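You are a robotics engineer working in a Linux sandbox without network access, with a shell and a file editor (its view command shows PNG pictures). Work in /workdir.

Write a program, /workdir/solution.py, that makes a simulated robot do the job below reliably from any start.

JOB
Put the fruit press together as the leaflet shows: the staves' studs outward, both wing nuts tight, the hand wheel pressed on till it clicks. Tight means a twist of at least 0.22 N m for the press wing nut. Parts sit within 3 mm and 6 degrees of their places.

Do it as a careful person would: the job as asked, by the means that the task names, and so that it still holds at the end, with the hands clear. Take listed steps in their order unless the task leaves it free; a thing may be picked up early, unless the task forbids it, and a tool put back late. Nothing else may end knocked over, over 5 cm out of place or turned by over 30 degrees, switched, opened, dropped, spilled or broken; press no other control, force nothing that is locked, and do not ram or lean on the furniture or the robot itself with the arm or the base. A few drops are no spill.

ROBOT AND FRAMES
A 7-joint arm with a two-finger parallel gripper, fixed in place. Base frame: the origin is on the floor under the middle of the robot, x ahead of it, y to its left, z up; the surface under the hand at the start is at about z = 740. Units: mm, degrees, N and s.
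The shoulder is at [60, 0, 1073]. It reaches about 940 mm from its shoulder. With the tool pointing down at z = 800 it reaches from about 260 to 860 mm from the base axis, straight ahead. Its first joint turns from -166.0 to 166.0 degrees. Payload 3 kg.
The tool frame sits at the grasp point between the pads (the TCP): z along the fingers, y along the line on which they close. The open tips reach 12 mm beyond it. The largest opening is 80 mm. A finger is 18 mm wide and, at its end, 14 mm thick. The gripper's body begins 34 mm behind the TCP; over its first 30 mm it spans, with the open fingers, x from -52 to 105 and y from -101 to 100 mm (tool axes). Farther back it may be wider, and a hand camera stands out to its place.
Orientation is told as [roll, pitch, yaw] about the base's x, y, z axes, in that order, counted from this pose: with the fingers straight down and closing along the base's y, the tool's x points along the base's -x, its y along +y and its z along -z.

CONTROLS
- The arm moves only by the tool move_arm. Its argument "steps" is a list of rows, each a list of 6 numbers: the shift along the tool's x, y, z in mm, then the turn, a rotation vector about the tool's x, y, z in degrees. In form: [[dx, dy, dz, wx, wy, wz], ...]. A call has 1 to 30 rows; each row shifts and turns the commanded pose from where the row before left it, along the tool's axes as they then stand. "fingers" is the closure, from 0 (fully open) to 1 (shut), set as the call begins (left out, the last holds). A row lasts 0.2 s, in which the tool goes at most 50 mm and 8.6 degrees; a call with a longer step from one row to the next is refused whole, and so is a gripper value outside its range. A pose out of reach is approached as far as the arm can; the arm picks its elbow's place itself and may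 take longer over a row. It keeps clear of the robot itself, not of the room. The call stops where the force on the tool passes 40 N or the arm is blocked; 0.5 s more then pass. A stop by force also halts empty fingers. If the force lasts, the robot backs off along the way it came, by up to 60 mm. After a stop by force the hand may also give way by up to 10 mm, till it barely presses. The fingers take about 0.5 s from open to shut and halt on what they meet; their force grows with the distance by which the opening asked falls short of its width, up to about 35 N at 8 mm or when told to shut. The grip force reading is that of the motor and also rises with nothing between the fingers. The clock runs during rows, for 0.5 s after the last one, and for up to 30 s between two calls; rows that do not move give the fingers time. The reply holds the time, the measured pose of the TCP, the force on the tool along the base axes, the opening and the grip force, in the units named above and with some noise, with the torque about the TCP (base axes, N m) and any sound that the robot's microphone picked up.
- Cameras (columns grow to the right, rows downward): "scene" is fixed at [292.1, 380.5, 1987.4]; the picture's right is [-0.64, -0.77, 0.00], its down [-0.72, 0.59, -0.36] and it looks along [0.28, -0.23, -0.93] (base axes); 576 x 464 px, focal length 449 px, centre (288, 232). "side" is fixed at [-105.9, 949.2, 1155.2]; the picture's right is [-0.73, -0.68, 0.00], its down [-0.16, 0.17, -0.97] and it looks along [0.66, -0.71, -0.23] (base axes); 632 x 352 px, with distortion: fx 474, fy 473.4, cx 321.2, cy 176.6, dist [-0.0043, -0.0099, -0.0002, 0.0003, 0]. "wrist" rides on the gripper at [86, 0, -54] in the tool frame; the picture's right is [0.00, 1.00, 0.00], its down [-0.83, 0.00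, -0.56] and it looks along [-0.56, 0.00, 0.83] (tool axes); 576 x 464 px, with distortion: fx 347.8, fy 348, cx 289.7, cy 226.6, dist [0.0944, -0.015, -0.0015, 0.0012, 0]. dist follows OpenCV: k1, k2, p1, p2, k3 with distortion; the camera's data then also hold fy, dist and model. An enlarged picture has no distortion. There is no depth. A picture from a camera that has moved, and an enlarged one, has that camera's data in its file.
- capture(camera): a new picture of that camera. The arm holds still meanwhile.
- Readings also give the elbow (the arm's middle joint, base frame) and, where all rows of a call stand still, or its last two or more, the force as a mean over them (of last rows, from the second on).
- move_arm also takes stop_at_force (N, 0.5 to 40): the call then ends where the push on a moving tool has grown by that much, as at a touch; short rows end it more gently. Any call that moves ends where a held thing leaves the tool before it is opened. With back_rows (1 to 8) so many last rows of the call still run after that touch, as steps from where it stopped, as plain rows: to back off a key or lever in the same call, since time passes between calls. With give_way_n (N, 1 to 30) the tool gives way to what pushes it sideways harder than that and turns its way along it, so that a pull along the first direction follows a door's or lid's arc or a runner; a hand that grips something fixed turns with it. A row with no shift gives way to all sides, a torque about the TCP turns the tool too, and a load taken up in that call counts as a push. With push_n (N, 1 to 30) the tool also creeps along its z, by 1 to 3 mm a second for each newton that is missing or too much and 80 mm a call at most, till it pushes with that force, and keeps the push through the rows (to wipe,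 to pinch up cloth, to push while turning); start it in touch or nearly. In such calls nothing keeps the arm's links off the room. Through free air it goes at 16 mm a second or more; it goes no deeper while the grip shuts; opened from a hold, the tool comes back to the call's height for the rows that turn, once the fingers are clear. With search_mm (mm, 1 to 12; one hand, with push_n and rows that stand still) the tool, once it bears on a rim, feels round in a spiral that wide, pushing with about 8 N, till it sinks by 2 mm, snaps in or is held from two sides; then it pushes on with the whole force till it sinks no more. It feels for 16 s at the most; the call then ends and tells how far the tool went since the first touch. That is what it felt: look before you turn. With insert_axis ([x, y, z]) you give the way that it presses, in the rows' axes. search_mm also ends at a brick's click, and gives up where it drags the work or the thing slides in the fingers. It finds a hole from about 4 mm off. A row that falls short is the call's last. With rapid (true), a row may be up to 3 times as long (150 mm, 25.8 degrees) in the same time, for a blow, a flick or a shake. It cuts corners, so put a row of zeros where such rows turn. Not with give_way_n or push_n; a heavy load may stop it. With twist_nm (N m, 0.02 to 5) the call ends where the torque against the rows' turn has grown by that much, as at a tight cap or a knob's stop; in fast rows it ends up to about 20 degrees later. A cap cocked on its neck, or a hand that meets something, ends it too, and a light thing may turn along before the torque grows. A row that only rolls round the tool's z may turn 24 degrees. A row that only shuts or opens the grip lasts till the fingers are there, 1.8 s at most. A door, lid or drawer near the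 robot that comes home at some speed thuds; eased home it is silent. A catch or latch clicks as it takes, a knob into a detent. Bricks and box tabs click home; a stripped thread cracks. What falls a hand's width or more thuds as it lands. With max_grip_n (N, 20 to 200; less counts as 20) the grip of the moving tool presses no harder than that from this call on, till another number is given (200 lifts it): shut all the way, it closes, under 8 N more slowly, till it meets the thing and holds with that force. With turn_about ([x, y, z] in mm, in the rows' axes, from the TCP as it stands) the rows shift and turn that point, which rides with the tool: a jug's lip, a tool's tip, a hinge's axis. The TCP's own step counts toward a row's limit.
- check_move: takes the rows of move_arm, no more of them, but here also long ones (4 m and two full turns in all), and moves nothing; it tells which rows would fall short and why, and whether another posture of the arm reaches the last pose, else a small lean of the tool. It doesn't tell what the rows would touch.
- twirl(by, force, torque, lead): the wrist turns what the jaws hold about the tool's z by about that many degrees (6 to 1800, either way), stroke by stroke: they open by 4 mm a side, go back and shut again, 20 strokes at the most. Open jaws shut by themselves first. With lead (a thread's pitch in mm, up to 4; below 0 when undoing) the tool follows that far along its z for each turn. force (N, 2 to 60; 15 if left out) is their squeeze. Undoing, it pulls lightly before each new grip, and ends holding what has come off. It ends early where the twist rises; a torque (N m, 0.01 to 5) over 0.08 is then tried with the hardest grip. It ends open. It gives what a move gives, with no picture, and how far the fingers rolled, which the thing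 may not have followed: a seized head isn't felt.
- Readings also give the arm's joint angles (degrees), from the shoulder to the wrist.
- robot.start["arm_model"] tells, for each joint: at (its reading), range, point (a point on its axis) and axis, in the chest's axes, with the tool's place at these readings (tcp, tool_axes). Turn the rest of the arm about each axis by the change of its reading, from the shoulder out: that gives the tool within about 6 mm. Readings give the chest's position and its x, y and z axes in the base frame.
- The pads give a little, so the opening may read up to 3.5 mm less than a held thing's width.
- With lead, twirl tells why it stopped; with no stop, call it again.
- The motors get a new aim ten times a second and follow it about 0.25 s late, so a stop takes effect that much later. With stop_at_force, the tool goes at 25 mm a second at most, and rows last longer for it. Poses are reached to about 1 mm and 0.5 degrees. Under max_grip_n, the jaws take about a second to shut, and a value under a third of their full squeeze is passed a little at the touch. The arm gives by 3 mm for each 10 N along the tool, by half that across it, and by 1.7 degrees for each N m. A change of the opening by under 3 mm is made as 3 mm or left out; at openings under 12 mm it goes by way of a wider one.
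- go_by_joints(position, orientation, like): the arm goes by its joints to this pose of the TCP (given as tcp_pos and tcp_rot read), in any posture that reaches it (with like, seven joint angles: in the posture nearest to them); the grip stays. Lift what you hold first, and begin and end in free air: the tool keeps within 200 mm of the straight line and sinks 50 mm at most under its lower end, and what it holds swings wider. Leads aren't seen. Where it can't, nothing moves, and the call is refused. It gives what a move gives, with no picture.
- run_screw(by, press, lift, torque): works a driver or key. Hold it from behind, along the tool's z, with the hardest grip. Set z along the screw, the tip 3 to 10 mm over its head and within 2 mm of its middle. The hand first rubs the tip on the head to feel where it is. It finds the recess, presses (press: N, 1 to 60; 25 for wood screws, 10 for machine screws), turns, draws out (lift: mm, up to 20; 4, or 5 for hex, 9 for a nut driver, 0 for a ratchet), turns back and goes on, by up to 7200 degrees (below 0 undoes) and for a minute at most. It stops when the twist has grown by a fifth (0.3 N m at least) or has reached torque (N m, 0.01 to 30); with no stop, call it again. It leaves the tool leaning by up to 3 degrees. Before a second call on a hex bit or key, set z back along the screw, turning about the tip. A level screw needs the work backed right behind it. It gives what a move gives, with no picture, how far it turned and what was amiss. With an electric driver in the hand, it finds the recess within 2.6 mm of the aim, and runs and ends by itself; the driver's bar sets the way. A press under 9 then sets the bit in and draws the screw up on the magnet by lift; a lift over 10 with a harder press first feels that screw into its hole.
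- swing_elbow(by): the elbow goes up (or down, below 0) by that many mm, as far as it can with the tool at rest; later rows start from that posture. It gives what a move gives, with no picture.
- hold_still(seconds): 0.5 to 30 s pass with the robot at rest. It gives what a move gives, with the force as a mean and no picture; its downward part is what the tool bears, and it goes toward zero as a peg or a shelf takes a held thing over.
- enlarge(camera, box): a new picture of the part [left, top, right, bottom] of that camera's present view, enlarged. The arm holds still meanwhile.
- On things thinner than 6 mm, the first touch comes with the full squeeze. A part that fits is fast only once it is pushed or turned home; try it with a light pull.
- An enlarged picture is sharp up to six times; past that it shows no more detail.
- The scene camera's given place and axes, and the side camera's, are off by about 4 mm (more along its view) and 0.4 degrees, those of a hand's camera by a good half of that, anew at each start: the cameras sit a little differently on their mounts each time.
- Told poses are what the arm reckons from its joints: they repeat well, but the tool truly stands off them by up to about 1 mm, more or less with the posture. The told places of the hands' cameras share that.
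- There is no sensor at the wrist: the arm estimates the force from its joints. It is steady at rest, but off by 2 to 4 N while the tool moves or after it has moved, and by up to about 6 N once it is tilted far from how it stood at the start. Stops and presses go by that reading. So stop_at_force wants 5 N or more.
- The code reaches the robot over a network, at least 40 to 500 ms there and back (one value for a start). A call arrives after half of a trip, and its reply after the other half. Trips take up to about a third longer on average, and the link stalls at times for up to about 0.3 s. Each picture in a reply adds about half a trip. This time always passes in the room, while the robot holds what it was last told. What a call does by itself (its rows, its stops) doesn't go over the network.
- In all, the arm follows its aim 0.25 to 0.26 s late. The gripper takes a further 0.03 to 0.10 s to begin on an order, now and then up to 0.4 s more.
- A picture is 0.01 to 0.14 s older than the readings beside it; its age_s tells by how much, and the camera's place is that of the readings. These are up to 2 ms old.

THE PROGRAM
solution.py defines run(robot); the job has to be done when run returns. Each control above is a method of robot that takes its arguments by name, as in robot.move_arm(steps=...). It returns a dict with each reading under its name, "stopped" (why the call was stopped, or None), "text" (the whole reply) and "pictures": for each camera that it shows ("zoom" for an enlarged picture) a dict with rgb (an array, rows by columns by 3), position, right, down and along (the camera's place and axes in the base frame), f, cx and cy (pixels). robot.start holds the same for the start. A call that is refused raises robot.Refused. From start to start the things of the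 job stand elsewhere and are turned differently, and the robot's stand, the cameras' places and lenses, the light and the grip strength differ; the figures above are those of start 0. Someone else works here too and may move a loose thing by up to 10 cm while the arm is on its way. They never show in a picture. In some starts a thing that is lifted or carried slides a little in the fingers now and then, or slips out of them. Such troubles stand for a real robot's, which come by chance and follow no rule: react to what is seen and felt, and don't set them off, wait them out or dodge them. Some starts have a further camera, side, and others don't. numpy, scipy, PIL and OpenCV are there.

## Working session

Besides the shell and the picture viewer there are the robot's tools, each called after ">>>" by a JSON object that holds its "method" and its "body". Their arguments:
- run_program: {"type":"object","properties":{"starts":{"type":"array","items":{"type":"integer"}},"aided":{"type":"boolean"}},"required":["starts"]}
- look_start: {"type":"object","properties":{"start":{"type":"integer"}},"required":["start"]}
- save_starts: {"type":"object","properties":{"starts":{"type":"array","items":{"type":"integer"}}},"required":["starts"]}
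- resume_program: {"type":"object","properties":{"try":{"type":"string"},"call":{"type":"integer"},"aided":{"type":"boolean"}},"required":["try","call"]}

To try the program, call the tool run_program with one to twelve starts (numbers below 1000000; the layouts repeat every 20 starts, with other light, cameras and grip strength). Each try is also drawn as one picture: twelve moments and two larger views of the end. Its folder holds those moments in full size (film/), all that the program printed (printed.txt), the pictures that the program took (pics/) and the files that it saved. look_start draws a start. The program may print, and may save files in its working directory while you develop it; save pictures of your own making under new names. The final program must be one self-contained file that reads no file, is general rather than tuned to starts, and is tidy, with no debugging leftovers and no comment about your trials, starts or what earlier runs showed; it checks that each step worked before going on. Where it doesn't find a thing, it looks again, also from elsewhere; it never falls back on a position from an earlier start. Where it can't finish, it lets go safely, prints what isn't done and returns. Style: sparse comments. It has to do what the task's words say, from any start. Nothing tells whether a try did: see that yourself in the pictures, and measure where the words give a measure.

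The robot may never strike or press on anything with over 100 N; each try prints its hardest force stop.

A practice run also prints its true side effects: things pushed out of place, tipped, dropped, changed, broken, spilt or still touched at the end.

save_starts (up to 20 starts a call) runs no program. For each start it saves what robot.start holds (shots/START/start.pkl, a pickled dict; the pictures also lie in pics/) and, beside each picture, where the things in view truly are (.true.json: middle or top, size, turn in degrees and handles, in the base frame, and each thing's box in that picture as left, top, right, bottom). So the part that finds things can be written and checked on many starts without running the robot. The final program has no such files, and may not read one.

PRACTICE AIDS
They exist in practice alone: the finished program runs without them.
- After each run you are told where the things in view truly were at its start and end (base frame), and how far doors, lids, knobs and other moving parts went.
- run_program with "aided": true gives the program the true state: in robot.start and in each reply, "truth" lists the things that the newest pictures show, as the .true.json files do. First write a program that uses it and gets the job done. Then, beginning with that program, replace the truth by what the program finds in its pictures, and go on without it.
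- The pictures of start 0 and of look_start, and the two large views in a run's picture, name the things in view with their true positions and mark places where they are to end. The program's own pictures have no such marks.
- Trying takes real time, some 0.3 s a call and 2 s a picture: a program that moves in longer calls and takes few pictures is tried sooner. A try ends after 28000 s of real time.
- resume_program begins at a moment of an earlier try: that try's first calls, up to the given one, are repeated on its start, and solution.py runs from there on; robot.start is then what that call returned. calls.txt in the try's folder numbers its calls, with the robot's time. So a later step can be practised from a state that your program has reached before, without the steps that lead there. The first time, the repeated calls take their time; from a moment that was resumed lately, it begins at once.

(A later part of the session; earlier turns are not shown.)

```bash
cd /workdir; cat dev/p6_plan.py
```

```text
# ---------------------------------------------------------------- grips and free ways

PLAY = 5.5
FINGER_POINTS = np.vstack([Shape(hand(0)[:1], step=4).cloud, hand(0)[0]])
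BODY_POINTS = np.vstack([Shape([s], step=7).cloud for s in hand(0)[2:5]])
FLANGE_POINTS = Shape(hand(0)[5:], step=10).cloud
BALL_POINTS = np.multiply.outer([ball[3] for ball in ARM_BALLS], np.vstack(
    [circle(np.sin(a), -np.cos(a), int(1 + 23 * np.sin(a))) for a in np.radians(range(0, 91, 15))]))
PAD_POINTS = np.array([(x, 0, z) for x in np.arange(-8.25, 9, 1.5) for z in np.arange(-7.25, 12, 1.5)])


def finger_points(*openings):
    one = np.vstack([FINGER_POINTS + Y * opening / 2 for opening in openings])
    return np.vstack([one, one * (1, -1, 1)])


def carry(poses, points):
    return np.float32(points) @ np.float32(poses[:, :3, :3].transpose(0, 2, 1)) + np.float32(poses[:, None, :3, 3])


def aimed(eye, target, spin):
    z = unit(target - eye)
    x = unit(np.cross(toward(spin), z))
    return pose(eye, np.column_stack([x, np.cross(z, x), z]))


def slant_cost(tools):
    return (np.degrees(np.arccos(np.clip(-tools[..., 2, 2], -1, 1))) / 48) ** 3


def on_edge(thing, T):
    return thing.kind is wheel and 0 < T[2, 2] < 0.8


def drawn_back(tool):
    """Where the fingers go so that a wheel which was set on its edge sinks flat after them."""
    return moved(tool, unit(tool[:3, 2] * (1, 1, 0)) * -90)


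class Grip:
    """The tool's pose on a part. Only final grips may set it into the press; some can only drag it."""

    def __init__(self, G, width, cost, final, lifts, play=PLAY):
        self.G, self.width, self.cost, self.final, self.lifts = G, width, cost, final, lifts
        self.opening = max(width, 5) + 2 * play


def pinches(shape, width, axis, side, spots, leans, turns=1, final=False, lifts=True, cost=0.0, play=PLAY):
    """Grips that close along axis and come from side, leaning about the axis, the fingers' lowest corner level with a spot."""
    grips, axis, side = [], np.array(axis, float), np.array(side, float)
    for spot, lean, flip in itertools.product(spots, leans, (1, -1)):
        z = rot(axis * lean) @ -side
        R = np.column_stack([np.cross(axis * flip, z), axis * flip, z])
        corner = R @ (-9 * np.sign(np.round(R[:, 0] @ side, 6)), 0, 12)
        G = pose(spot - 0.55 * corner - 0.45 * side * (corner @ side), R)
        pads = [within(shape.solids, apply(G, PAD_POINTS + Y * s * (width / 2 - 0.3) + off)).sum() * 2.25 for s in (1, -1) for off in (X * 2, X * -2, Z * -2)]
        if min(pads) > 8 and not within(shape.solids, apply(G, finger_points(width + 0.8)[::2])).any():
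            unseen = apply(inv(G), shape.centre)[0] > 60
            grips += [Grip(turn(Z * 360 * k / turns) @ G, width, cost + 120 / min(pads) + 3 * unseen, final, lifts, play) for k in range(turns)]
    return grips


def all_grips():
    leans, few = range(-60, 61, 10), range(-40, 41, 10)
    out, between = toward(22.5), toward(45)
    chord = Shape([apply(turn(Z * 45), block((35.2, 44.2), 10, (0, 7.5)))])  # the wheel's rim, as flat pads meet it
    return {
        stave: [g for s in (1, -1) for g in
                pinches(STAVE, 36, X, Y * s, [(0, -s * y, z) for y in (0.5, 3, 5.5) for z in (10, 22, 36, 50, 64, 76, 88)], leans)
                + pinches(STAVE, 9, Y, X * s, [(-s * 2, 0, z) for z in (15, 35, 55, 87)], leans)
                + pinches(STAVE, 36, X, Z * s, [(0, 0, 50 + s * 32)], leans)]
        + pinches(STAVE, 9, Y, Z, [(0, 0, 79.5)], few, final=True),
        nut: [g for s in (1, -1) for g in pinches(NUT, 43, X, Y * s, [(0, -s * y, z) for y in (5.5, 7.7) for z in (15, 18)], range(-55, 56, 5))]
        + pinches(NUT, 43, X, Z, [(0, 0, 13.5)], [0], final=True)
        + pinches(NUT, 12, Z, Y, [(0, 3.2, 6)], few, 2, cost=5)
        + pinches(NUT, 5, Y, Z, [(15, 0, 13)], few, 2, cost=5) + pinches(NUT, 5, Y, X, [(10, 0, 16)], few, 2, cost=5),
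        ring: pinches(RING, 16.85, out, Z, [57.2 * out + Z * 12.5], few, 8, True),
        hoop: pinches(HOOP, 7.6, Y, Z, [(83, 0, 2.5)], few, 2, True) + pinches(HOOP, 3.8, out, Z, [64.4 * out + Z * 3], few, 8, cost=1),
        sleeve: pinches(SLEEVE, 22, X, Z, [(0, 0, 116)], range(0, 41, 10), 24, True)
        + pinches(SLEEVE, 22, X, Z, [(0, 0, 105)], range(0, 51, 10), 24, cost=1)
        + pinches(SLEEVE, 22, X, Y, [(0, -8, z) for z in (65, 85, 105)], range(-50, 51, 25), 24, cost=1),
        yoke: pinches(YOKE, 9, X, Z, [(0, 0, 82.5)], range(-50, 51, 10), 2, True)
        + pinches(YOKE, 9, Y, Z, [(0, 0, 82.5)], range(-50, 51, 10), 2, True, cost=2)
        + pinches(YOKE, 12, X, Y, [(0, -8, 63)], leans, 2, cost=3)
        + pinches(YOKE, 26, Y, Z, [(x, 0, 24) for x in (70, 95, 118)], leans, 2, lifts=False),
        wheel: pinches(WHEEL, 24.6, X, Z, [(0, 0, 9)], few, 4, True)
        + pinches(chord, 9, between, -Z, [39.7 * between + Z * 7], range(-60, 61, 10), 4, cost=1, play=2.4),
    }


class Relief:
    """The height of everything on the table, on a grid."""
    CELL = 1.5

    def __init__(self, world, *leave):
        centres = np.array([t.centre[:2] for t in world.things])
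        self.low = centres.min(0) - 300
        self.maps = {0: np.full(((np.ptp(centres, axis=0) + 600) / self.CELL).astype(int), world.table, np.float32)}
        for thing in world.things:
            for solid in thing.shape.solids if thing not in leave else ():
                self.stamp(solid, thing.T, 14 if thing.kind in (leaflet, basket) else 0)

    def stamp(self, solid, T, pad):
        corners = apply(T, solid.corners)[:, :2] - self.low
        (i0, j0), (i1, j1) = (np.int32((corners.min(0) - pad) / self.CELL), np.int32((corners.max(0) + pad) / self.CELL) + 2)
        x, y = (self.low[k] + self.CELL * np.arange(*ends) for k, ends in enumerate(((i0, i1), (j0, j1))))
        top, bottom = np.full((len(x), len(y)), np.inf), np.full((len(x), len(y)), -np.inf)
        for a, b, c, d in solid.planes @ inv(T):
            z = -(a * x[:, None] + b * y + d - pad) / (c if abs(c) > 1e-6 else 1e-6)
            top, bottom = (np.minimum(top, z), bottom) if c > -1e-6 else (top, np.maximum(bottom, z))
        patch = self.maps[0][i0:i1, j0:j1]
        np.maximum(patch, np.where(top > bottom, top, -np.inf), out=patch, casting="unsafe")

    def above(self, points, margin):
        """How high points are over the highest thing within a margin of them."""
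        n = round(margin / self.CELL)
        if n not in self.maps:
            self.maps[n] = cv2.dilate(self.maps[0], cv2.getStructuringElement(cv2.MORPH_ELLIPSE if 1 < n < 9 else cv2.MORPH_RECT, (2 * n + 1,) * 2))
        i, j = (np.clip((points[..., k] - self.low[k]) / self.CELL + 0.5, 0, self.maps[0].shape[k] - 1).astype(int) for k in (0, 1))
        return points[..., 2] - self.maps[n][i, j]

    def gaps(self, poses, points, *margins):
        """Per margin and pose, the least height of points that ride with the pose."""
        chunks = (carry(poses[i:i + 60], points) for i in range(0, len(poses), 60))
        return np.hstack([[self.above(chunk, m).min(1) for m in margins] for chunk in chunks])


class Move:
    """A grip, where the tool takes the part, and the pose that the part is brought to."""

    def __init__(self, grip, tool, q, cost, goal=None):
        self.grip, self.tool, self.q, self.cost = grip, tool, q, cost
        self.goal, self.goal_q = goal, None


class Planner:
    def __init__(self, world, arm):
        self.world, self.arm, self.kin = world, arm, arm.kin
        self.grips = all_grips()

    def arm_gaps(self, relief, tools, q, margin):
        balls = (np.float32(self.kin.balls(q))[:, :, None] + np.float32(BALL_POINTS)).reshape(len(q), -1, 3)
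        return np.minimum(relief.above(balls, margin).min(1), relief.gaps(tools, FLANGE_POINTS, margin)[0])

    def costs(self, relief, tools, openings, start=None):
        """A cost for the cramp at each tool pose, infinite where it can't be taken, and the postures: fresh ones, or those that follow from start."""
        tools = np.reshape(tools, (-1, 4, 4))
        cost, q = np.where(tools[:, 2, 2] < -0.3, 0.0, np.inf), np.zeros((len(tools), 7))
        groups = [(finger_points(o), np.isclose(openings, o), 1.5, 0.8, 4.5) for o in np.unique(openings)]
        for points, chosen, margin, height, wide in groups + [(BODY_POINTS, True, 4.5, 2.5, 12)]:
            index = np.flatnonzero(np.isfinite(cost) & chosen)
            if len(index):
                tight, loose = relief.gaps(tools[index], points, margin, wide)
                cost[index] += np.where(tight < height, np.inf, 2.0 * (loose < height) + 0.6 * np.maximum(0, 2.5 * height - tight))
        index, by_hand, cost = np.flatnonzero(np.isfinite(cost)), cost + slant_cost(tools), np.full(len(tools), np.inf)
        for swivel in (0, -55, 55) if start is None else (0,):
            if len(index):
                found, ok = self.kin.posture(tools[index], swivel) if start is None else self.kin.solve(start[index], tools[index], 8)
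                ok &= self.kin.easy(found)
                tight = self.arm_gaps(relief, tools[index], found, 8)
                strain = np.maximum(0, np.abs(found[:, 3] - 92) - 47) / 8 + np.maximum(0, 20 - self.kin.room(found)) / 8 + abs(swivel) / 14
                strain += 2 * (self.arm_gaps(relief, tools[index], found, 18) < 14)
                good = ok & (tight > 7)
                cost[index[good]], q[index[good]] = by_hand[index[good]] + strain[good], found[good]
                index = index[~good & (ok | bool(swivel))]
        return cost, q

    def bumps(self, thing, slide):
        points = apply(slide @ thing.T, thing.shape.cloud) + Z
        return any(within(t.shape.solids, apply(inv(t.T), points), 1.5).any() for t in self.world.around(thing.centre, 150, thing))

    def obstacles(self, thing):
        """What the hand has to keep off to take a thing; the grips between an upturned wheel's spokes are too snug for the grid."""
        return Relief(self.world, thing) if thing.kind is wheel and thing.T[2, 2] < 0 else Relief(self.world)

    def takes(self, thing):
        """The ways to take hold of a thing where it lies, cheapest first."""
        relief, others = self.obstacles(thing), Relief(self.world, thing)
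        grips, tools, extra = [], [], []
        for grip in self.grips[thing.kind]:
            tool = thing.rest @ grip.G
            slope = 90 - angle_between(tool[:3, 1], Z)
            if tool[2, 2] < -0.3 and abs(slope) < 35:
                grips, tools, extra = grips + [grip], tools + [tool], extra + [grip.cost]
                if abs(slope) > 3 and not grip.final:
                    pivot = apply(tool, (0, -np.sign(slope) * grip.width / 2, 9))
                    level = about(pivot, align(tool[:3, 1], tool[:3, 1] * (1, 1, 0))) @ tool
                    grips, tools, extra = grips + [grip], tools + [level], extra + [grip.cost + 0.5 + abs(slope) / 8]
        if not grips or self.world.wedged(thing):
            return []
        cost, q = self.costs(relief, tools, [g.opening for g in grips])
        cost += extra + np.abs(q - self.arm.q).max(1) / 80
        for failed in thing.failed:
            cost += [6 / (1 + norm(np.divide(gap(failed, tool), (15, 15))) ** 2) for tool in tools]
        moves = []
        for i in np.argsort(cost)[:np.isfinite(cost).sum()]:
            if others.gaps(tools[i][None], finger_points(grips[i].width + 2), 0)[0, 0] > 0.3:
                moves.append(Move(grips[i], tools[i], q[i], cost[i]))
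        return moves

    def retake(self, thing, move, before):
        """The move's tool pose now that the thing is better known, or None if the move no longer fits."""
        shift, swing = gap(thing.rest @ pose(thing.shape.centre), before @ pose(thing.shape.centre))
        if shift > 12 or swing > 12 and thing.kind is not sleeve:
            return None
        spot = apply(move.tool, Z * 5)
        change = thing.rest @ inv(before)
        tool = moved(move.tool, apply(change, spot) - spot) if thing.kind is sleeve else change @ move.tool
        tools = np.array([moved(tool, Z * lift) for lift in (0, 0.7, 1.4, 2.1)])
        cost = self.costs(self.obstacles(thing), tools, [move.grip.opening] * 4, np.array([move.q] * 4))[0]
        return tools[np.isfinite(cost).argmax()] if np.isfinite(cost).any() else None

    def lifts(self, thing):
        """The takes that can lift a thing: none if something lies over it."""
        points, world = apply(thing.T, thing.shape.cloud), self.world
        below = [t for t in world.things if t not in world.loose() and thing.centre[2] > world.table + 50]
        covered = (Relief(world, thing, *below).above(points[points[:, 2] > np.percentile(points[:, 2], 20)], 0) < -6).sum() > 6
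        return [] if covered else [m for m in self.takes(thing) if m.grip.lifts]

    def effort(self, thing):
        return min([m.cost + 4 * (not m.grip.final) for m in self.lifts(thing)], default=99) - 3 * thing.known + 2 * len(thing.failed)

    def hindrances(self, thing, plan):
        """The fewest loose neighbours that have to go before a plan is found for a thing."""
        def works(gone):
            with self.world.supposing(gone):
                return plan(thing)

        around = self.world.around(thing.centre, 220, thing)
        near = [t for t in around if t in self.world.loose()]
        movable = [t for t in around if t.placed and t.kind is stave and not any(h.placed for h in self.world.all(hoop))]
        if not near or not works(near):
            near += movable
            if not movable or thing.centre[2] < self.world.table + 40 or not works(near):
                return []
        gone = list(near)
        for other in sorted(near, key=lambda t: -self.effort(t) - 5 * (t.kind is not stave) - 50 * bool(t.placed) - norm(t.centre - thing.centre) / 20):
            if works([t for t in gone if t is not other]):
                gone.remove(other)
        return gone[::-1]

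    def relay(self, thing, moves, places=None):
        """A move that sets the thing upright at a free spot, fit to go on to one of the places, or else one that gets it nearer to that."""
        spots, relief = self.free_spots(thing, 4) if moves else [], Relief(self.world, thing)
        leans = (0, 12, -12, 22, -22) if thing.kind is nut else (0,)
        options = [[(turn(X * lean), abs(lean) / 10) for lean in leans]]
        if thing.kind in (stave, nut):
            options.append([(turn(X * 90), 0), (turn(X * -90), 0)])
        if thing.kind is wheel and thing.T[2, 2] < 0.5:
            options += [[(pose(Z * drop) @ turn(toward(axis) * tilt), 0) for axis in range(45, 360, 90)] for tilt, drop in ((60, 0), (69, 0), (69, 16))]
        if thing.T[2, 2] < 0.95:
            options.append([(pose(R=thing.T[:3, :3]), 0)])
        for rests in options if spots else ():
            goals, extra = [], []
            for (rest, price), (spot, cost), yaw in itertools.product(rests, spots, range(0, 360, 45)):
                lift = -apply(rest, thing.shape.centre) * (1, 1, 0) - Z * (thing.shape.hull.corners @ rest[2, :3]).min()
                goals, extra = goals + [flat(*spot, yaw) @ moved(rest, lift)], extra + [price + cost]
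            if places is not None and thing.kind is stave and rests is options[0]:
                finals = np.array([g.G for g in self.grips[stave] if g.final])
                onward = self.costs(relief, places[0] @ finals, [20] * len(finals))[0]
                extra += np.array([(onward + self.costs(relief, goal @ finals, [20] * len(finals))[0]).min() for goal in goals])
            tight, loose = relief.gaps(np.array(goals), thing.shape.sparse, 25, 60)
            if move := self.bring(thing, moves, goals, np.where(tight < -1, np.inf, np.array(extra) + 3 * (loose < -1))):
                return move

    def touches(self, thing):
        """Tool poses in which the shut fingertips rest on a lying thing, with their costs."""
        own, tips = Relief(self.world, *[t for t in self.world.things if t is not thing]), finger_points(0)
        spots = apply(thing.T, {stave: [(x, 0, z) for x in (0, -11, 11) for z in (50, 30, 70, 12, 88)],
                                yoke: circle(40, 12, 12)}.get(thing.kind, [thing.shape.centre]))
        out, tools, extra = heading(thing.centre - self.kin.shoulder), [], []
        sides = [(0, 0)] + [(lean, side) for lean in (12, 20, 27, 34, 41) for side in (0, 20, -20, 45, -45, 75, -75, 120, -120)]
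        for (lean, side), spin in itertools.product(sides, range(0, 360, 45)):
            R = rot(Z * (out + side)) @ rot(Y * -lean) @ rot(Z * spin) @ DOWN
            heights = tips @ R[2]
            toe = R @ tips[heights < heights.min() + 0.3].mean(0)
            tools += [pose(spot - toe, R) for spot in spots]
            extra += [norm(spot - thing.centre) / 20 + 8 * abs(R[2, 1]) for spot in spots]
        tools = np.array(tools)
        tools[:, 2, 3] -= own.gaps(tools, tips[tips[:, 2] > 0], 0)[0]
        cost, q = self.costs(Relief(self.world, thing), tools, [0] * len(tools))
        return [Move(None, tools[i], q[i], cost[i] + extra[i]) for i in np.flatnonzero(np.isfinite(cost))]

    def lure(self, thing):
        """A function of a thing's shift and turn: how far it then is from where it could be lifted off the bare table."""
        relief, rest = Relief(self.world, *self.world.loose()), thing.rest
        if thing.kind is stave and abs(rest[2, 1]) > 0.6:
            rest = about(thing.centre, align(rest[:3, 1], Z * rest[2, 1])) @ rest
        grips = [g for g in self.grips[thing.kind] if g.lifts and (rest @ g.G)[2, 2] < -0.5 and abs((rest @ g.G)[2, 1]) < 0.3]
        grips = [grips[i] for i in np.random.default_rng(0).permutation(len(grips))[:40]]
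        shifts = 20 * np.mgrid[-10.0:11, -10:11, :1].reshape(3, -1).T
        way, free = np.full((5, len(shifts)), 999.0), np.zeros((5, len(shifts)), bool)
        for k in range(5):
            turned = about(thing.centre, rot(Z * 25 * (k - 2))) @ rest
            cloud = apply(turned, thing.shape.sparse)
            gaps = relief.above(cloud + shifts[:, None], 0)
            free[k] = -gaps.min(1) < 2 + apply(thing.T, thing.shape.hull.corners)[:, 2].max() - cloud[:, 2].max()
            level = free[k] & (np.ptp((gaps - cloud[:, 2])[:, cloud[:, 2] < cloud[:, 2].min() + 7], axis=1) < 1)
            tools = [moved(turned, shift - Z * drop) @ g.G for shift, drop in zip(shifts[level], gaps[level].min(1)) for g in grips]
            counts = np.isfinite(self.costs(relief, tools, [g.opening for g in grips] * level.sum())[0]).reshape(level.sum(), len(grips)).sum(1)
            way[k, level] = np.where(counts, 80 / np.sqrt(counts + 0.1), 999)
        way, steps = way.reshape(5, 21, 21), -norm(np.mgrid[-1:2, -1:2, -1:2].T * (50, 20, 20)).T
        for _ in range(25):
            way = np.minimum(way, ndimage.grey_erosion(way, structure=steps) + 40 * ~free.reshape(way.shape))
        return lambda shift, yaw: ndimage.map_coordinates(way, [[yaw / 25 + 2], *(shift[:2, None] / 20 + 10)], order=1, mode="nearest")[0]

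    def drag(self, thing, lure, gain=12):
        """A move that slides a thing, gripped or under the fingertips, by some gain toward where it can be lifted."""
        moves = self.takes(thing)
        if thing.kind is yoke or thing.centre[2] < self.world.table + 45:
            moves += self.touches(thing)
        moves.sort(key=lambda m: m.cost)
        moves = moves[:40] + moves[40::1 + len(moves) // 80]
        tools, openings = np.array([m.tool for m in moves]), np.array([m.grip.width if m.grip else 0 for m in moves])
        relief, enough, found = Relief(self.world, thing), lure(Z * 0, 0) - gain, []
        for angle, rate in itertools.product(range(0, 360, 15) if moves else (), (0, 0.5, -0.5)):
            steps = [(toward(angle) * d, rate * d) for d in range(10, 101 if rate else 161, 10)]
            slides = [pose(shift) @ about(thing.centre, rot(Z * yaw)) for shift, yaw in steps]
            left = np.array([lure(shift, yaw) + sum(np.maximum(0, 60 - 2 * norm(place - thing.centre - shift)) for place in thing.trail) for shift, yaw in steps])
            left[:1 if gain > 0 else 3] = np.inf
            cramp, q = np.array([m.cost for m in moves]) + 3 * bool(rate), np.array([m.q for m in moves])
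            for k, slide in enumerate(slides[:np.argmin([enough, *left])]):
                alive = np.flatnonzero(np.isfinite(cramp))
                if not len(alive) or self.bumps(thing, slide):
                    break
                cost, q[alive] = self.costs(relief, slide @ tools[alive], openings[alive], q[alive])
                cramp[alive] += cost / 20
                if left[k] < enough and np.isfinite(cramp.min()):
                    found.append((cramp.min() + left[k] / 6, moves[cramp.argmin()], slide))
        start, best = thing.T, None
        for cost, move, slide in sorted(found, key=lambda f: f[0])[:12]:
            thing.T = slide @ start
            cost -= min(5, len(self.lifts(thing)) / 2)
            thing.T = start
            if best is None or cost < best.cost:
                best = Move(move.grip, move.tool, move.q, cost, slide @ start)
        return best

    def squeeze(self, thing):
        """A move in which the jaws press a wedged stave out into the rack's aisle, with one finger behind the other row of pockets."""
        holder = self.world.all(rack)[0].T
        x, y, _ = apply(inv(holder), thing.centre)
        way = np.sign(AISLE - x)
        edge, wall = np.array([x - 18 * way, y, POCKET_TOP + 1.5]), np.array([AISLE + 41.6 * way, y, POCKET_TOP - 3])
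        tools = np.array([holder @ pose((edge + wall) / 2 + Y * 3 * side, align(X * way, wall - edge) @ rot(Z * 90 * side) @ DOWN @ rot(Y * lean)) @ pose((9, 0, -12))
                          for side in (1, -1) for lean in range(39, 60, 2)])
        cost, q = self.costs(Relief(self.world), tools, [80] * len(tools))
        if np.isfinite(cost.min()) and norm(wall - edge) < 75:
            return Move(None, tools[cost.argmin()], q[cost.argmin()], cost.min(), moved(thing.T, holder[:3, 0] * (AISLE - x)))

    def bring(self, thing, moves, goals, extra=0.0, hover=40.0):
        """The cheapest of the moves that can set the thing at one of the goals."""
        relief, goals = Relief(self.world, thing), np.array(goals)
        moves = [m for m in moves if ((goals @ m.grip.G)[:, 2, 2] < -0.3).any()]
        moves.sort(key=lambda m: m.cost + slant_cost(goals @ m.grip.G).min())
        batch = max(1, 400 // len(goals))
        for first in range(0, min(len(moves), 12 * batch), batch):
            some = moves[first:first + batch]
            tools = np.concatenate([goals @ m.grip.G for m in some])
            openings = np.repeat([m.grip.opening for m in some], len(goals))
            cost, q = self.costs(relief, tools, openings)
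            if on_edge(thing, goals[0]):
                cost += self.costs(relief, [drawn_back(tool) for tool in tools], openings, q)[0]
            cost += np.concatenate([m.cost + extra + np.abs(q[k * len(goals):(k + 1) * len(goals)] - m.q).max(1) / 80 for k, m in enumerate(some)])
            for i in np.argsort(cost)[:min(12, np.isfinite(cost).sum())]:
                move = some[i // len(goals)]
                lifted, over = moved(move.tool, Z * 25), moved(tools[i], Z * hover)
                ends = [self.kin.track(start, [end] * 2) for start, end in ((move.q, moved(lifted, Z * 20)), (q[i], over))]
                riders = apply(inv(move.grip.G), thing.shape.sparse)
                if all(end is not None for end in ends) and self.route(lifted, move.q, over, q[i], riders, relief):
                    move.goal, move.goal_q, move.cost = goals[i % len(goals)], q[i], cost[i]
                    return move

    def free_spots(self, thing, count):
        """Clear places on the table, among the things and within easy reach."""
        relief, base = Relief(self.world, thing), self.world.all(press)[0].T
        spots = apply(base, [(x, y, 0) for x in np.arange(*BENCH[0], 25) for y in np.arange(*BENCH[1], 25)])
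        radius = norm((spots - self.kin.shoulder)[:, :2])
        room = sum(15 * (relief.above(spots, m) > -1) for m in range(15, 136, 15))
        tall = sum(relief.above(spots, m) < -60 for m in (120, 150))
        edge = np.maximum(0, BENCH[0][0] + 50 - apply(inv(base), spots)[:, 0])
        cost = np.maximum(0, thing.shape.radius + 65 - room) / 8 + tall + edge / 25 + np.abs(radius - 500) / 100 + norm(spots - thing.centre) / 500
        cost[(room < 45) | (radius < 370) | (radius > 700)] = np.inf
        chosen = []
        while len(chosen) < count and np.isfinite(cost.min()):
            chosen.append((spots[cost.argmin()], cost.min()))
            cost[norm(spots - chosen[-1][0]) < 90] = np.inf
        return chosen

    def viewpoint(self, thing, distance, mount, wish=Z, used=()):
        """A tool pose and posture from which the camera sees a thing: as near the wished side as the room allows, and away from used places."""
        relief, points = Relief(self.world), apply(thing.T, thing.shape.sparse[::6])
        screens, tools, extra = self.world.screens(thing.centre, thing), [], []
        for side in [Z] + [rot(Z * a) @ rot(Y * lean) @ Z for lean in (18, 36) for a in range(0, 360, 45)]:
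            for far in (1, 1.4):
                eye = thing.centre + side * distance * far
                hidden = np.any([shape.hides(T, points, eye) for shape, T in screens] + [points[:, 0] * 0], axis=0).mean()
                tools += [aimed(eye, thing.centre, spin) @ inv(mount) for spin in range(0, 360, 45)]
                extra += [angle_between(side, wish) / 18 + 10 * hidden + 6 * (far - 1) + 5 * sum(angle_between(side, e - thing.centre) < 12 for e in used)] * 8
        tools = np.array(tools)
        cost, q = self.costs(relief, tools, [40] * len(tools))
        cost += extra + np.abs(q - self.arm.q).max(1) / 50
        cost[relief.gaps(tools, np.vstack([finger_points(0, 80)[::5], BODY_POINTS[::5]]), 27)[0] < 30] = np.inf
        if not np.isfinite(cost.min()):
            raise Blocked(f"the {thing.kind.name} can't be looked at")
        return tools[cost.argmin()], q[cost.argmin()]

    def route(self, start, q_start, goal, q_goal, riders, relief, care=1.0):
        """The way to a goal, if there is one: poses up, poses across by the joints, the posture there, and poses straight down."""
        points = np.vstack([riders, BODY_POINTS[::2]])
        for level in np.arange(0, 420, 35) + min(start[2, 3], goal[2, 3]):
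            (up, q_up), (down, q_down) = (self.rise(T, q, level) for T, q in ((start, q_start), (goal, q_goal)))
            tools = self.kin.forward(np.linspace(q_up, q_down, 60))[0]
            steps = np.cumsum([0] + [max(d / 44, a / 7.6) for d, a in map(gap, tools, tools[1:])])
            shares = np.interp(np.linspace(0, steps[-1], int(steps[-1]) + 2), steps, np.linspace(0, 1, 60))
            qs = q_up + np.outer(shares, q_down - q_up)
            across = self.kin.forward(qs)[0]
            slanted = [T for leg in (up, down) for T in leg if norm(T[:2, 3] - leg[0][:2, 3]) > 1]
            if relief.gaps(across, points, 22).min() > 16 * care and self.arm_gaps(relief, across, qs, 26 * care).min() > 18 * care \
                    and (not slanted or relief.gaps(np.array(slanted), points, 18 * care).min() > 12 * care):
                return up[1:], list(across[1:-1]) + down[-1:], q_down, down[::-1]

    def rise(self, T, q, level):
        """Poses from T up to a level, giving way where the arm is stretched or folded, and the last posture."""
        path, q = [T], self.kin.solve(q[None], T[None], 8)[0][0]
        while path[-1][2, 3] < level - 3:
            inward = unit((self.kin.shoulder - path[-1][:3, 3]) * (1, 1, 0)) * np.sign(100 - q[3])
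            for draw in (0, 12, 30):
                ahead = moved(path[-1], Z * min(35, level - path[-1][2, 3]) + inward * draw)
                found = self.kin.track(q, [ahead])
                if found is not None and (min(q[3], 36) < found[0, 3] < max(q[3], 152) or draw == 30):
                    break
            if found is None:
                break
            path, q = path + [ahead], found[0]
        return path, q
```

```bash
cd /workdir; sed -n 1,330p dev/p7_job.py
```

```text
# ---------------------------------------------------------------- looking and handling

TABLE, ABOVE = 740.0, 45.0


class Worker:
    def __init__(self, robot):
        self.robot, self.arm, self.camera = robot, Arm(robot), Camera(robot.start)
        self.world = World(TABLE)
        self.planner = Planner(self.world, self.arm)
        self.held = self.in_hand = self.move = None
        self.upset = True

    @property
    def base(self):
        return self.world.all(press)[0].T

    def picture(self, points=None):
        """A view of the wrist camera, enlarged round the points if there are any."""
        plain = self.camera.plain
        if points is not None:
            plain.told = self.arm.pose @ self.camera.mount
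            uv = plain.project(points)[0]
            half = plain.size / 2 * np.clip((np.ptp(uv, axis=0) + 50) / plain.size, 0.25, 1).max()
            middle = np.clip((uv.min(0) + uv.max(0)) / 2, half, plain.size - half)
        if points is None or half[0] > 0.42 * plain.size[0]:
            reply = self.robot.capture(camera="wrist")
        else:
            reply = self.robot.enlarge(camera="wrist", box=[int(v) for v in (*(middle - half), *(middle + half))])
        return View(self.camera, self.arm.opening, reply["pictures"].get("zoom") or reply["pictures"]["wrist"])

    def go(self, T, q, opening=None):
        arm = self.arm
        riders = finger_points(arm.opening, opening or arm.opening)[::3]
        if self.held:
            riders = np.vstack([riders, apply(self.in_hand, self.held.shape.sparse)])
        relief = Relief(self.world, self.held)
        way = self.planner.route(arm.pose, arm.q, T, q, riders, relief) or self.planner.route(arm.pose, arm.q, T, q, riders, relief, 0.4)
        if not way:
            raise Blocked("there is no free way")
        up, across, q_top, down = way
        followed = arm.kin.track(arm.q, up + across)
        by_rows = followed is not None and arm.kin.strays(followed[-1], q_top) < 7
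        arm.stopped = False
        there = arm.through(up + across if by_rows else up) and by_rows and arm.kin.strays(arm.q, q_top) < 12
        if not (there or arm.stopped or arm.travel(down[0], q_top) or arm.stopped):
            say("REFUSED jump") #dev
            arm.through(across[np.argmin([gap(arm.pose, P)[0] for P in across]):])
        if not arm.stopped and (len(down) > 1 or opening is not None):
            path = [P for A, B in zip([arm.pose, *down[1:]], down[1:] or [T]) for P in line(A, B, 20 if B[2, 3] < T[2, 3] + 40 else 49)]
            arm.follow(path + [T] * max(0, 2 - len(path)), opening)
        if arm.stopped or gap(arm.pose, T)[0] > 8:
            say("MET", arm.pose[:3, 3], T[:3, 3], arm.q, q_top) #dev
            arm.shift(Z * 30, 10)
            raise Blocked("the arm didn't get there")

    def sweep(self, azimuth, height, turned):
        """Views of the whole table, from a near and a far row."""
        views, kin = [], self.arm.kin
        stations = [(a, 380, 520, 0) for a in (-42, -14, 14, 42)] + [(a, 650, 690, 180) for a in (36, 12, -12, -36)]
        if self.arm.pose[2, 3] < TABLE + 330:
            self.arm.through(self.planner.rise(self.arm.pose, self.arm.q, TABLE + 380)[0][1:])
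        for angle, radius, seen, spin in stations:
            out, foot = toward(azimuth + angle + turned), kin.shoulder * (1, 1, 0) + Z * TABLE
            tools = [aimed(foot + out * (radius - draw) + Z * height, foot + out * seen, heading(out) + spin) @ inv(self.camera.mount)
                     for draw in range(0, 200, 20)]
            q, ok = kin.posture(tools)
            if ok.any() and self.arm.jump(tools[ok.argmax()], q[ok.argmax()]):
                views.append(self.picture())
        return views

    def survey(self):
        """Finds the press and everything round it."""
        world, camera, views = self.world, self.camera, []
        ahead = np.array([*self.arm.pose[:2, 3], TABLE])
        score, T = search(PRESS, UPRIGHT, [camera.plain], ahead, 550, 1)[0]
        for azimuth in np.array((0, 60, -60)) + heading((T[:3, 3] if score > 0.3 else ahead) - self.arm.kin.shoulder):
            views = self.sweep(azimuth, 490, 0)
            camera.table = table_shade([v.rgb for v in views])
            score, T = search(PRESS, UPRIGHT, views, self.arm.kin.shoulder * (1, 1, 0) + toward(azimuth) * 600 + Z * TABLE, 450, 1)[0]
            if score > 0.45:
                break
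        else:
            raise Trouble("the press wasn't found")
        base = Thing(press, fit(PRESS, T, views, (20, 20, 0.05, 0.05, 0.05, 10), (9, 7, 5, 4, 3, 2, 1.5, 1, 1), calibrate=True)[0])
        world.things.append(base)
        for kind in (leaflet, basket):
            world.seek_backdrop(kind, views + [Camera(self.robot.start, "scene").plain])
        for kind in [rack] + LOOSE:
            world.seek(kind, views, apply(base.T, X * -70), 700)
        say("survey", score, azimuth, [(t.kind.name, round(getattr(t, "q", 0), 2)) for t in world.things]) #dev
        close = []
        for side in (90, 180, 270):
            with contextlib.suppress(Blocked):
                self.go(*self.planner.viewpoint(base, 300, camera.mount, unit(toward(azimuth + side) + 1.2 * Z)))
                close.append(self.picture(apply(base.T, PRESS.hull.corners)))
        others = world.screens(base.centre, base)
        base.T = fit(PRESS, base.T, views + close, (5, 5, 0.05, 0.05, 0.05, 2), (3, 2, 1.5, 1, 0.7), others, calibrate=True)[0]
        say("press", base.T[:3, 3], rotvec(base.T[:3, :3]), camera.error[:3, 3], rotvec(camera.error[:3, :3])) #dev
        for thing in world.things[1:]:
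            if thing.kind not in (leaflet, basket):
                thing.T = fit(thing.shape, thing.T, views, thing.kind.doubt, (3, 1.5, 1), world.screens(thing.centre, thing))[0]
                world.settle(thing, thing.centre + Z)

    def glances(self, thing, turned=0):
        """Views of a thing's place from above and from two sides; yields them as they grow."""
        views, facing = [], heading(thing.centre) + turned
        for side in (Z, toward(facing + 120) + 2 * Z, toward(facing - 120) + 2 * Z):
            with contextlib.suppress(Blocked):
                self.go(*self.planner.viewpoint(thing, 340, self.camera.mount, side, [view.eye for view in views]))
                views.append(self.picture())
                if len(views) > 1:
                    yield views

    def search_all(self):
        """Looks over the table again for whatever is missing, and then on the press and the rack."""
        world = self.world
        for height, turned in ((470, 6), (430, -8), (500, 14)):
            if any(map(world.missing, LOOSE)):
                views = self.sweep(heading(self.base[:3, 3] - self.arm.kin.shoulder), height, turned)
                for kind in LOOSE:
                    world.seek(kind, views, apply(self.base, X * -70), 700)
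            for place in world.all(press) + world.all(rack):
                if any(map(world.missing, LOOSE)):
                    for views in list(self.glances(place, 10 * turned))[-1:]:
                        for kind in LOOSE:
                            world.seek(kind, views, place.centre, 220, fallen=True)

    def take_stock(self):
        """Forgets the loose things that are no longer where they were, and looks for them."""
        world, views = self.world, self.sweep(heading(self.base[:3, 3] - self.arm.kin.shoulder), 490, 0)
        world.follow_rack(views)
        for thing in world.loose():
            quality = fit(thing.shape, thing.T, views, thing.kind.doubt, (6, 3, 1.5, 1), world.screens(thing.centre, thing))[1]
            say("stock", thing.kind.name, "%.2f" % quality) #dev
            thing.known = False
            if quality < thing.kind.least:
                world.things.remove(thing)
        self.search_all()
        self.upset = True

    def find_again(self, thing):
        """Forgets a thing that isn't where it was and looks for it, first nearby."""
        say("LOST", thing.kind.name, thing.centre) #dev
        world, views, self.upset = self.world, [], True
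        world.things.remove(thing)
        world.ghosts.append(thing.centre)
        for views in self.glances(thing):
            world.follow_rack(views)
            if world.seek(thing.kind, views, thing.centre, 220, 0.5):
                return
        if not (views and world.seek(thing.kind, views, thing.centre, 200, 0.4, fallen=True)):
            self.search_all()

    def inspect(self, thing):
        """A good look at a thing from above; tells whether it is there."""
        side = unit((self.arm.kin.shoulder - thing.centre) * (1, 1, 0))
        if thing.kind is stave:
            side = thing.T[:3, 1] * np.sign(side @ thing.T[:3, 1])
        side = Z + 0.7 * side * (thing.centre[2] > TABLE + 45)
        self.go(*self.planner.viewpoint(thing, 170 + 1.3 * thing.shape.radius, self.camera.mount, side, self.world.poor_eyes[-3:]))
        if self.world.refit(thing, self.picture(apply(thing.T, thing.shape.hull.corners))):
            return True
        self.find_again(thing)
        return False

    def lower(self, level, slow, force=7.0):
        """Straight down to a level, the last millimetres by feel; returns how far above it the tool stopped."""
        arm = self.arm
        if arm.pose[2, 3] > level + slow + 5:
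            arm.shift(Z * (level + slow - arm.pose[2, 3]), 30)
        arm.shift(Z * (level - arm.pose[2, 3]), 2.5, stop_at_force=force)
        say("lower", arm.pose[2, 3] - level, arm.force, bool(arm.reply["stopped"])) #dev
        return arm.pose[2, 3] - level

    def take(self, thing, move):
        """Grips a thing; tells whether it is held as planned."""
        arm, grip, before = self.arm, move.grip, thing.rest
        thing.failed.append(move.tool)
        self.go(moved(move.tool, Z * ABOVE), move.q, grip.opening)
        if not self.world.refit(thing, self.picture(apply(thing.T, thing.shape.hull.corners))):
            self.find_again(thing)
            return False
        check(thing) #dev
        tool = self.planner.retake(thing, move, before)
        if tool is None:
            say("replan") #dev
            return False
        arm.through([moved(tool, Z * ABOVE), moved(tool, Z * 20)], step=15)
        arm.shift((tool - arm.pose)[:3, 3], 3, stop_at_force=7)
        say("down", (arm.pose - tool)[:3, 3], arm.force, bool(arm.reply["stopped"])) #dev
        if arm.pose[2, 3] < tool[2, 3] + 2.5:
            arm.grip(0)
            say("gripped", arm.opening, grip.width, arm.reply["gripper_force"], arm.force) #dev
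            if max(0.7, grip.width - 4) < arm.opening < grip.width + 1.5:
                seen = inv(arm.pose) @ thing.T
                spot = apply(grip.G, Z * 5)
                turned = pose(R=align(seen[:3, :3] @ grip.G[:3, 1], Y) @ seen[:3, :3])
                self.in_hand = moved(turned, apply(seen, spot) * (1, 0, 1) - apply(turned, spot))
                self.held, self.move, arm.width = thing, move, arm.opening
                thing.placed, thing.views, thing.failed = False, [], []
                return True
            arm.grip(max(grip.opening, arm.opening + 6))
        arm.shift(Z * ABOVE)
        for views in self.glances(thing):
            self.world.follow_rack(views)
        thing.known = False
        return False

    def recover(self):
        """Looks for the part that has slipped out of the fingers."""
        thing, self.held = self.held, None
        say("SLIP", thing.kind.name, self.arm.pose[:3, 3]) #dev
        thing.T, thing.known = self.arm.pose @ self.in_hand, False
        thing.T = moved(thing.T, Z * (20 - Relief(self.world, thing).above(thing.centre, 20)))
        self.find_again(thing)

    def see_held(self, view):
        """Measures how the part sits in the fingers; it is taken to have slid or swung only if that matches clearly better."""
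        thing, before = self.held, view.tool @ self.in_hand
        trials = [(before, roll, (2, 0.5, 2, 1.5, 0.1, 1.5), 0.04) for roll in thing.kind.rolls]
        trials += [(moved(before, Z * -drop), UPRIGHT, (3, 0.5, 3, 1.5, 0.5, 1.5), 0) for drop in (0, 4.5, 9)]
        trials += [(about(view.tool[:3, 3], rot(view.tool[:3, 1] * angle)) @ before, UPRIGHT, (3, 0.5, 3, 1.5, 5, 1.5), -0.07) for angle in (0, 5, -5)]
        found = []
        for start, roll, doubt, trust in trials:
            T, quality = fit(thing.shape, start @ roll, [view], doubt, (5, 3, 1.5, 0.8, 0.5), frame=view.tool)
            found.append((quality + trust, T @ inv(roll)))
        quality, T = max(found, key=lambda f: f[0])
        d = inv(view.tool) @ T @ inv(self.in_hand) #dev
        say("in hand", thing.kind.name, "%.2f" % quality, d[:3, 3], rotvec(d[:3, :3]), "".join("%3.0f" % (100 * f[0]) for f in found)) #dev
        keep(self, thing, view, before) #dev
        if quality > 0.25:
            self.in_hand = inv(view.tool) @ T
        thing.T = view.tool @ self.in_hand
        check(thing) #dev

    def let_go(self):
        thing, self.held = self.held, None
        thing.T = self.arm.pose @ self.in_hand
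        self.arm.grip(self.move.grip.opening)
        if on_edge(thing, thing.T):
            self.arm.through([drawn_back(self.arm.pose)], 4, stop_at_force=10)
        self.arm.shift(Z * ABOVE, step=20)

    def carry(self, thing, move, height):
        """Takes a thing and brings it to a height over its goal."""
        say("MOVE", thing.kind.name, thing.centre, "cost %.1f" % move.cost, "w", move.grip.width, "G", move.grip.G[:3, 3], move.grip.G[:3, 2], "z", move.tool[:3, 2], "->", move.goal[:3, 3], move.goal[:3, 2]) #dev
        if not self.take(thing, move):
            return False
        self.arm.through([moved(self.arm.pose, Z * 2), moved(self.arm.pose, Z * 25)], step=15)
        self.go(moved(move.goal @ move.grip.G, Z * height), move.goal_q)
        return True

    def set_down(self, goal):
        """Sets the held part on the table, from just over its place."""
        thing = self.held
        self.see_held(self.picture(apply(self.arm.pose @ self.in_hand, thing.shape.hull.corners)))
        tool = goal @ inv(self.in_hand)
        self.arm.through([moved(tool, Z * 20), moved(tool, Z * 4)], step=20)
        self.lower(tool[2, 3] - 2, 6, 5)
        self.let_go()
        thing.known, thing.trail = angle_between(thing.T[:3, 2], Z) < 5, []
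        thing.doubt = thing.kind.doubt if thing.T[2, 2] > 0.85 else ANYHOW
        if thing.T[2, 2] > 0.85:
            thing.T = flat(*thing.T[:2, 3], TABLE, heading(thing.T[:, 0]))

    def put_away(self):
        """Frees the hand of what it holds, at a clear place."""
        arm, grip = self.arm, Grip(inv(self.in_hand), self.move.grip.width, 0, False, True)
        self.held.T = arm.pose @ self.in_hand
        say("PUT AWAY", self.held.kind.name) #dev
        move = self.planner.relay(self.held, [Move(grip, arm.pose, arm.q, 0)])
        if not move:
            raise Blocked(f"there is no place for the {self.held.kind.name}")
        self.go(moved(move.goal @ grip.G, Z * 20), move.goal_q)
        self.set_down(move.goal)

    def empty_hand(self):
        if self.arm.width:
            try:
                self.put_away()
            except Blocked:
                thing = self.held
                self.lower(TABLE, 400, 6)
                self.let_go()
                thing.known = False
        elif self.held:
            self.recover()

    def drag(self, thing, move):
        """Slides a thing along the table."""
        arm, slide = self.arm, move.goal @ inv(thing.T)
        thing.trail.append(thing.centre)
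        say("DRAG", thing.kind.name, thing.centre, "%.1f" % move.cost, "to", apply(slide, thing.centre), rotvec(slide[:3, :3])[2], move.tool[:3, 2], "y%.2f" % abs(move.tool[2, 1]), bool(move.grip)) #dev
        if move.grip:
            if self.take(thing, move):
                arm.through([moved(slide @ arm.pose, Z)], 5, stop_at_force=18)
                self.let_go()
        else:
            self.go(moved(move.tool, Z * ABOVE), move.q, 0)
            free = arm.force[2]
            if self.lower(move.tool[2, 3] - 6, 14, 5) < 12:
                for _ in range(6):
                    if arm.force[2] < free + 7:
                        arm.shift(Z * -1.5)
                start = arm.pose
                say("pressed", arm.force, free, arm.pose[2, 3] - move.tool[2, 3]) #dev
                arm.through([slide @ moved(start, Z * -1.5)], 5, stop_at_force=22)
                say("dragged", arm.pose[:3, 3] - start[:3, 3], arm.force) #dev
                thing.T = arm.pose @ inv(start) @ thing.T
            arm.shift(Z * ABOVE)
        thing.views, thing.known = [], False

    def unwedge(self, thing, move):
        """Presses a wedged stave out sideways, for as long as it gives."""
        arm = self.arm
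        thing.trail.append(thing.centre)
        say("SQUEEZE", thing.centre, "%.1f" % move.cost, move.tool[:3, 3], move.tool[:3, 2]) #dev
        arm.grip(80)
        self.go(moved(move.tool, Z * ABOVE), move.q)
        if self.lower(move.tool[2, 3] - 8, 40, 6) < 10:
            arm.grip(0)
            arm.shift(Z * -3)
            for _ in range(20):
                say("squeezed", arm.opening, arm.force, arm.pose[:3, 3], arm.reply["gripper_force"]) #dev
                before = arm.opening
                arm.note(self.robot.hold_still(seconds=10))
                if arm.opening > before - 0.2:
                    break
            arm.grip(80)
```

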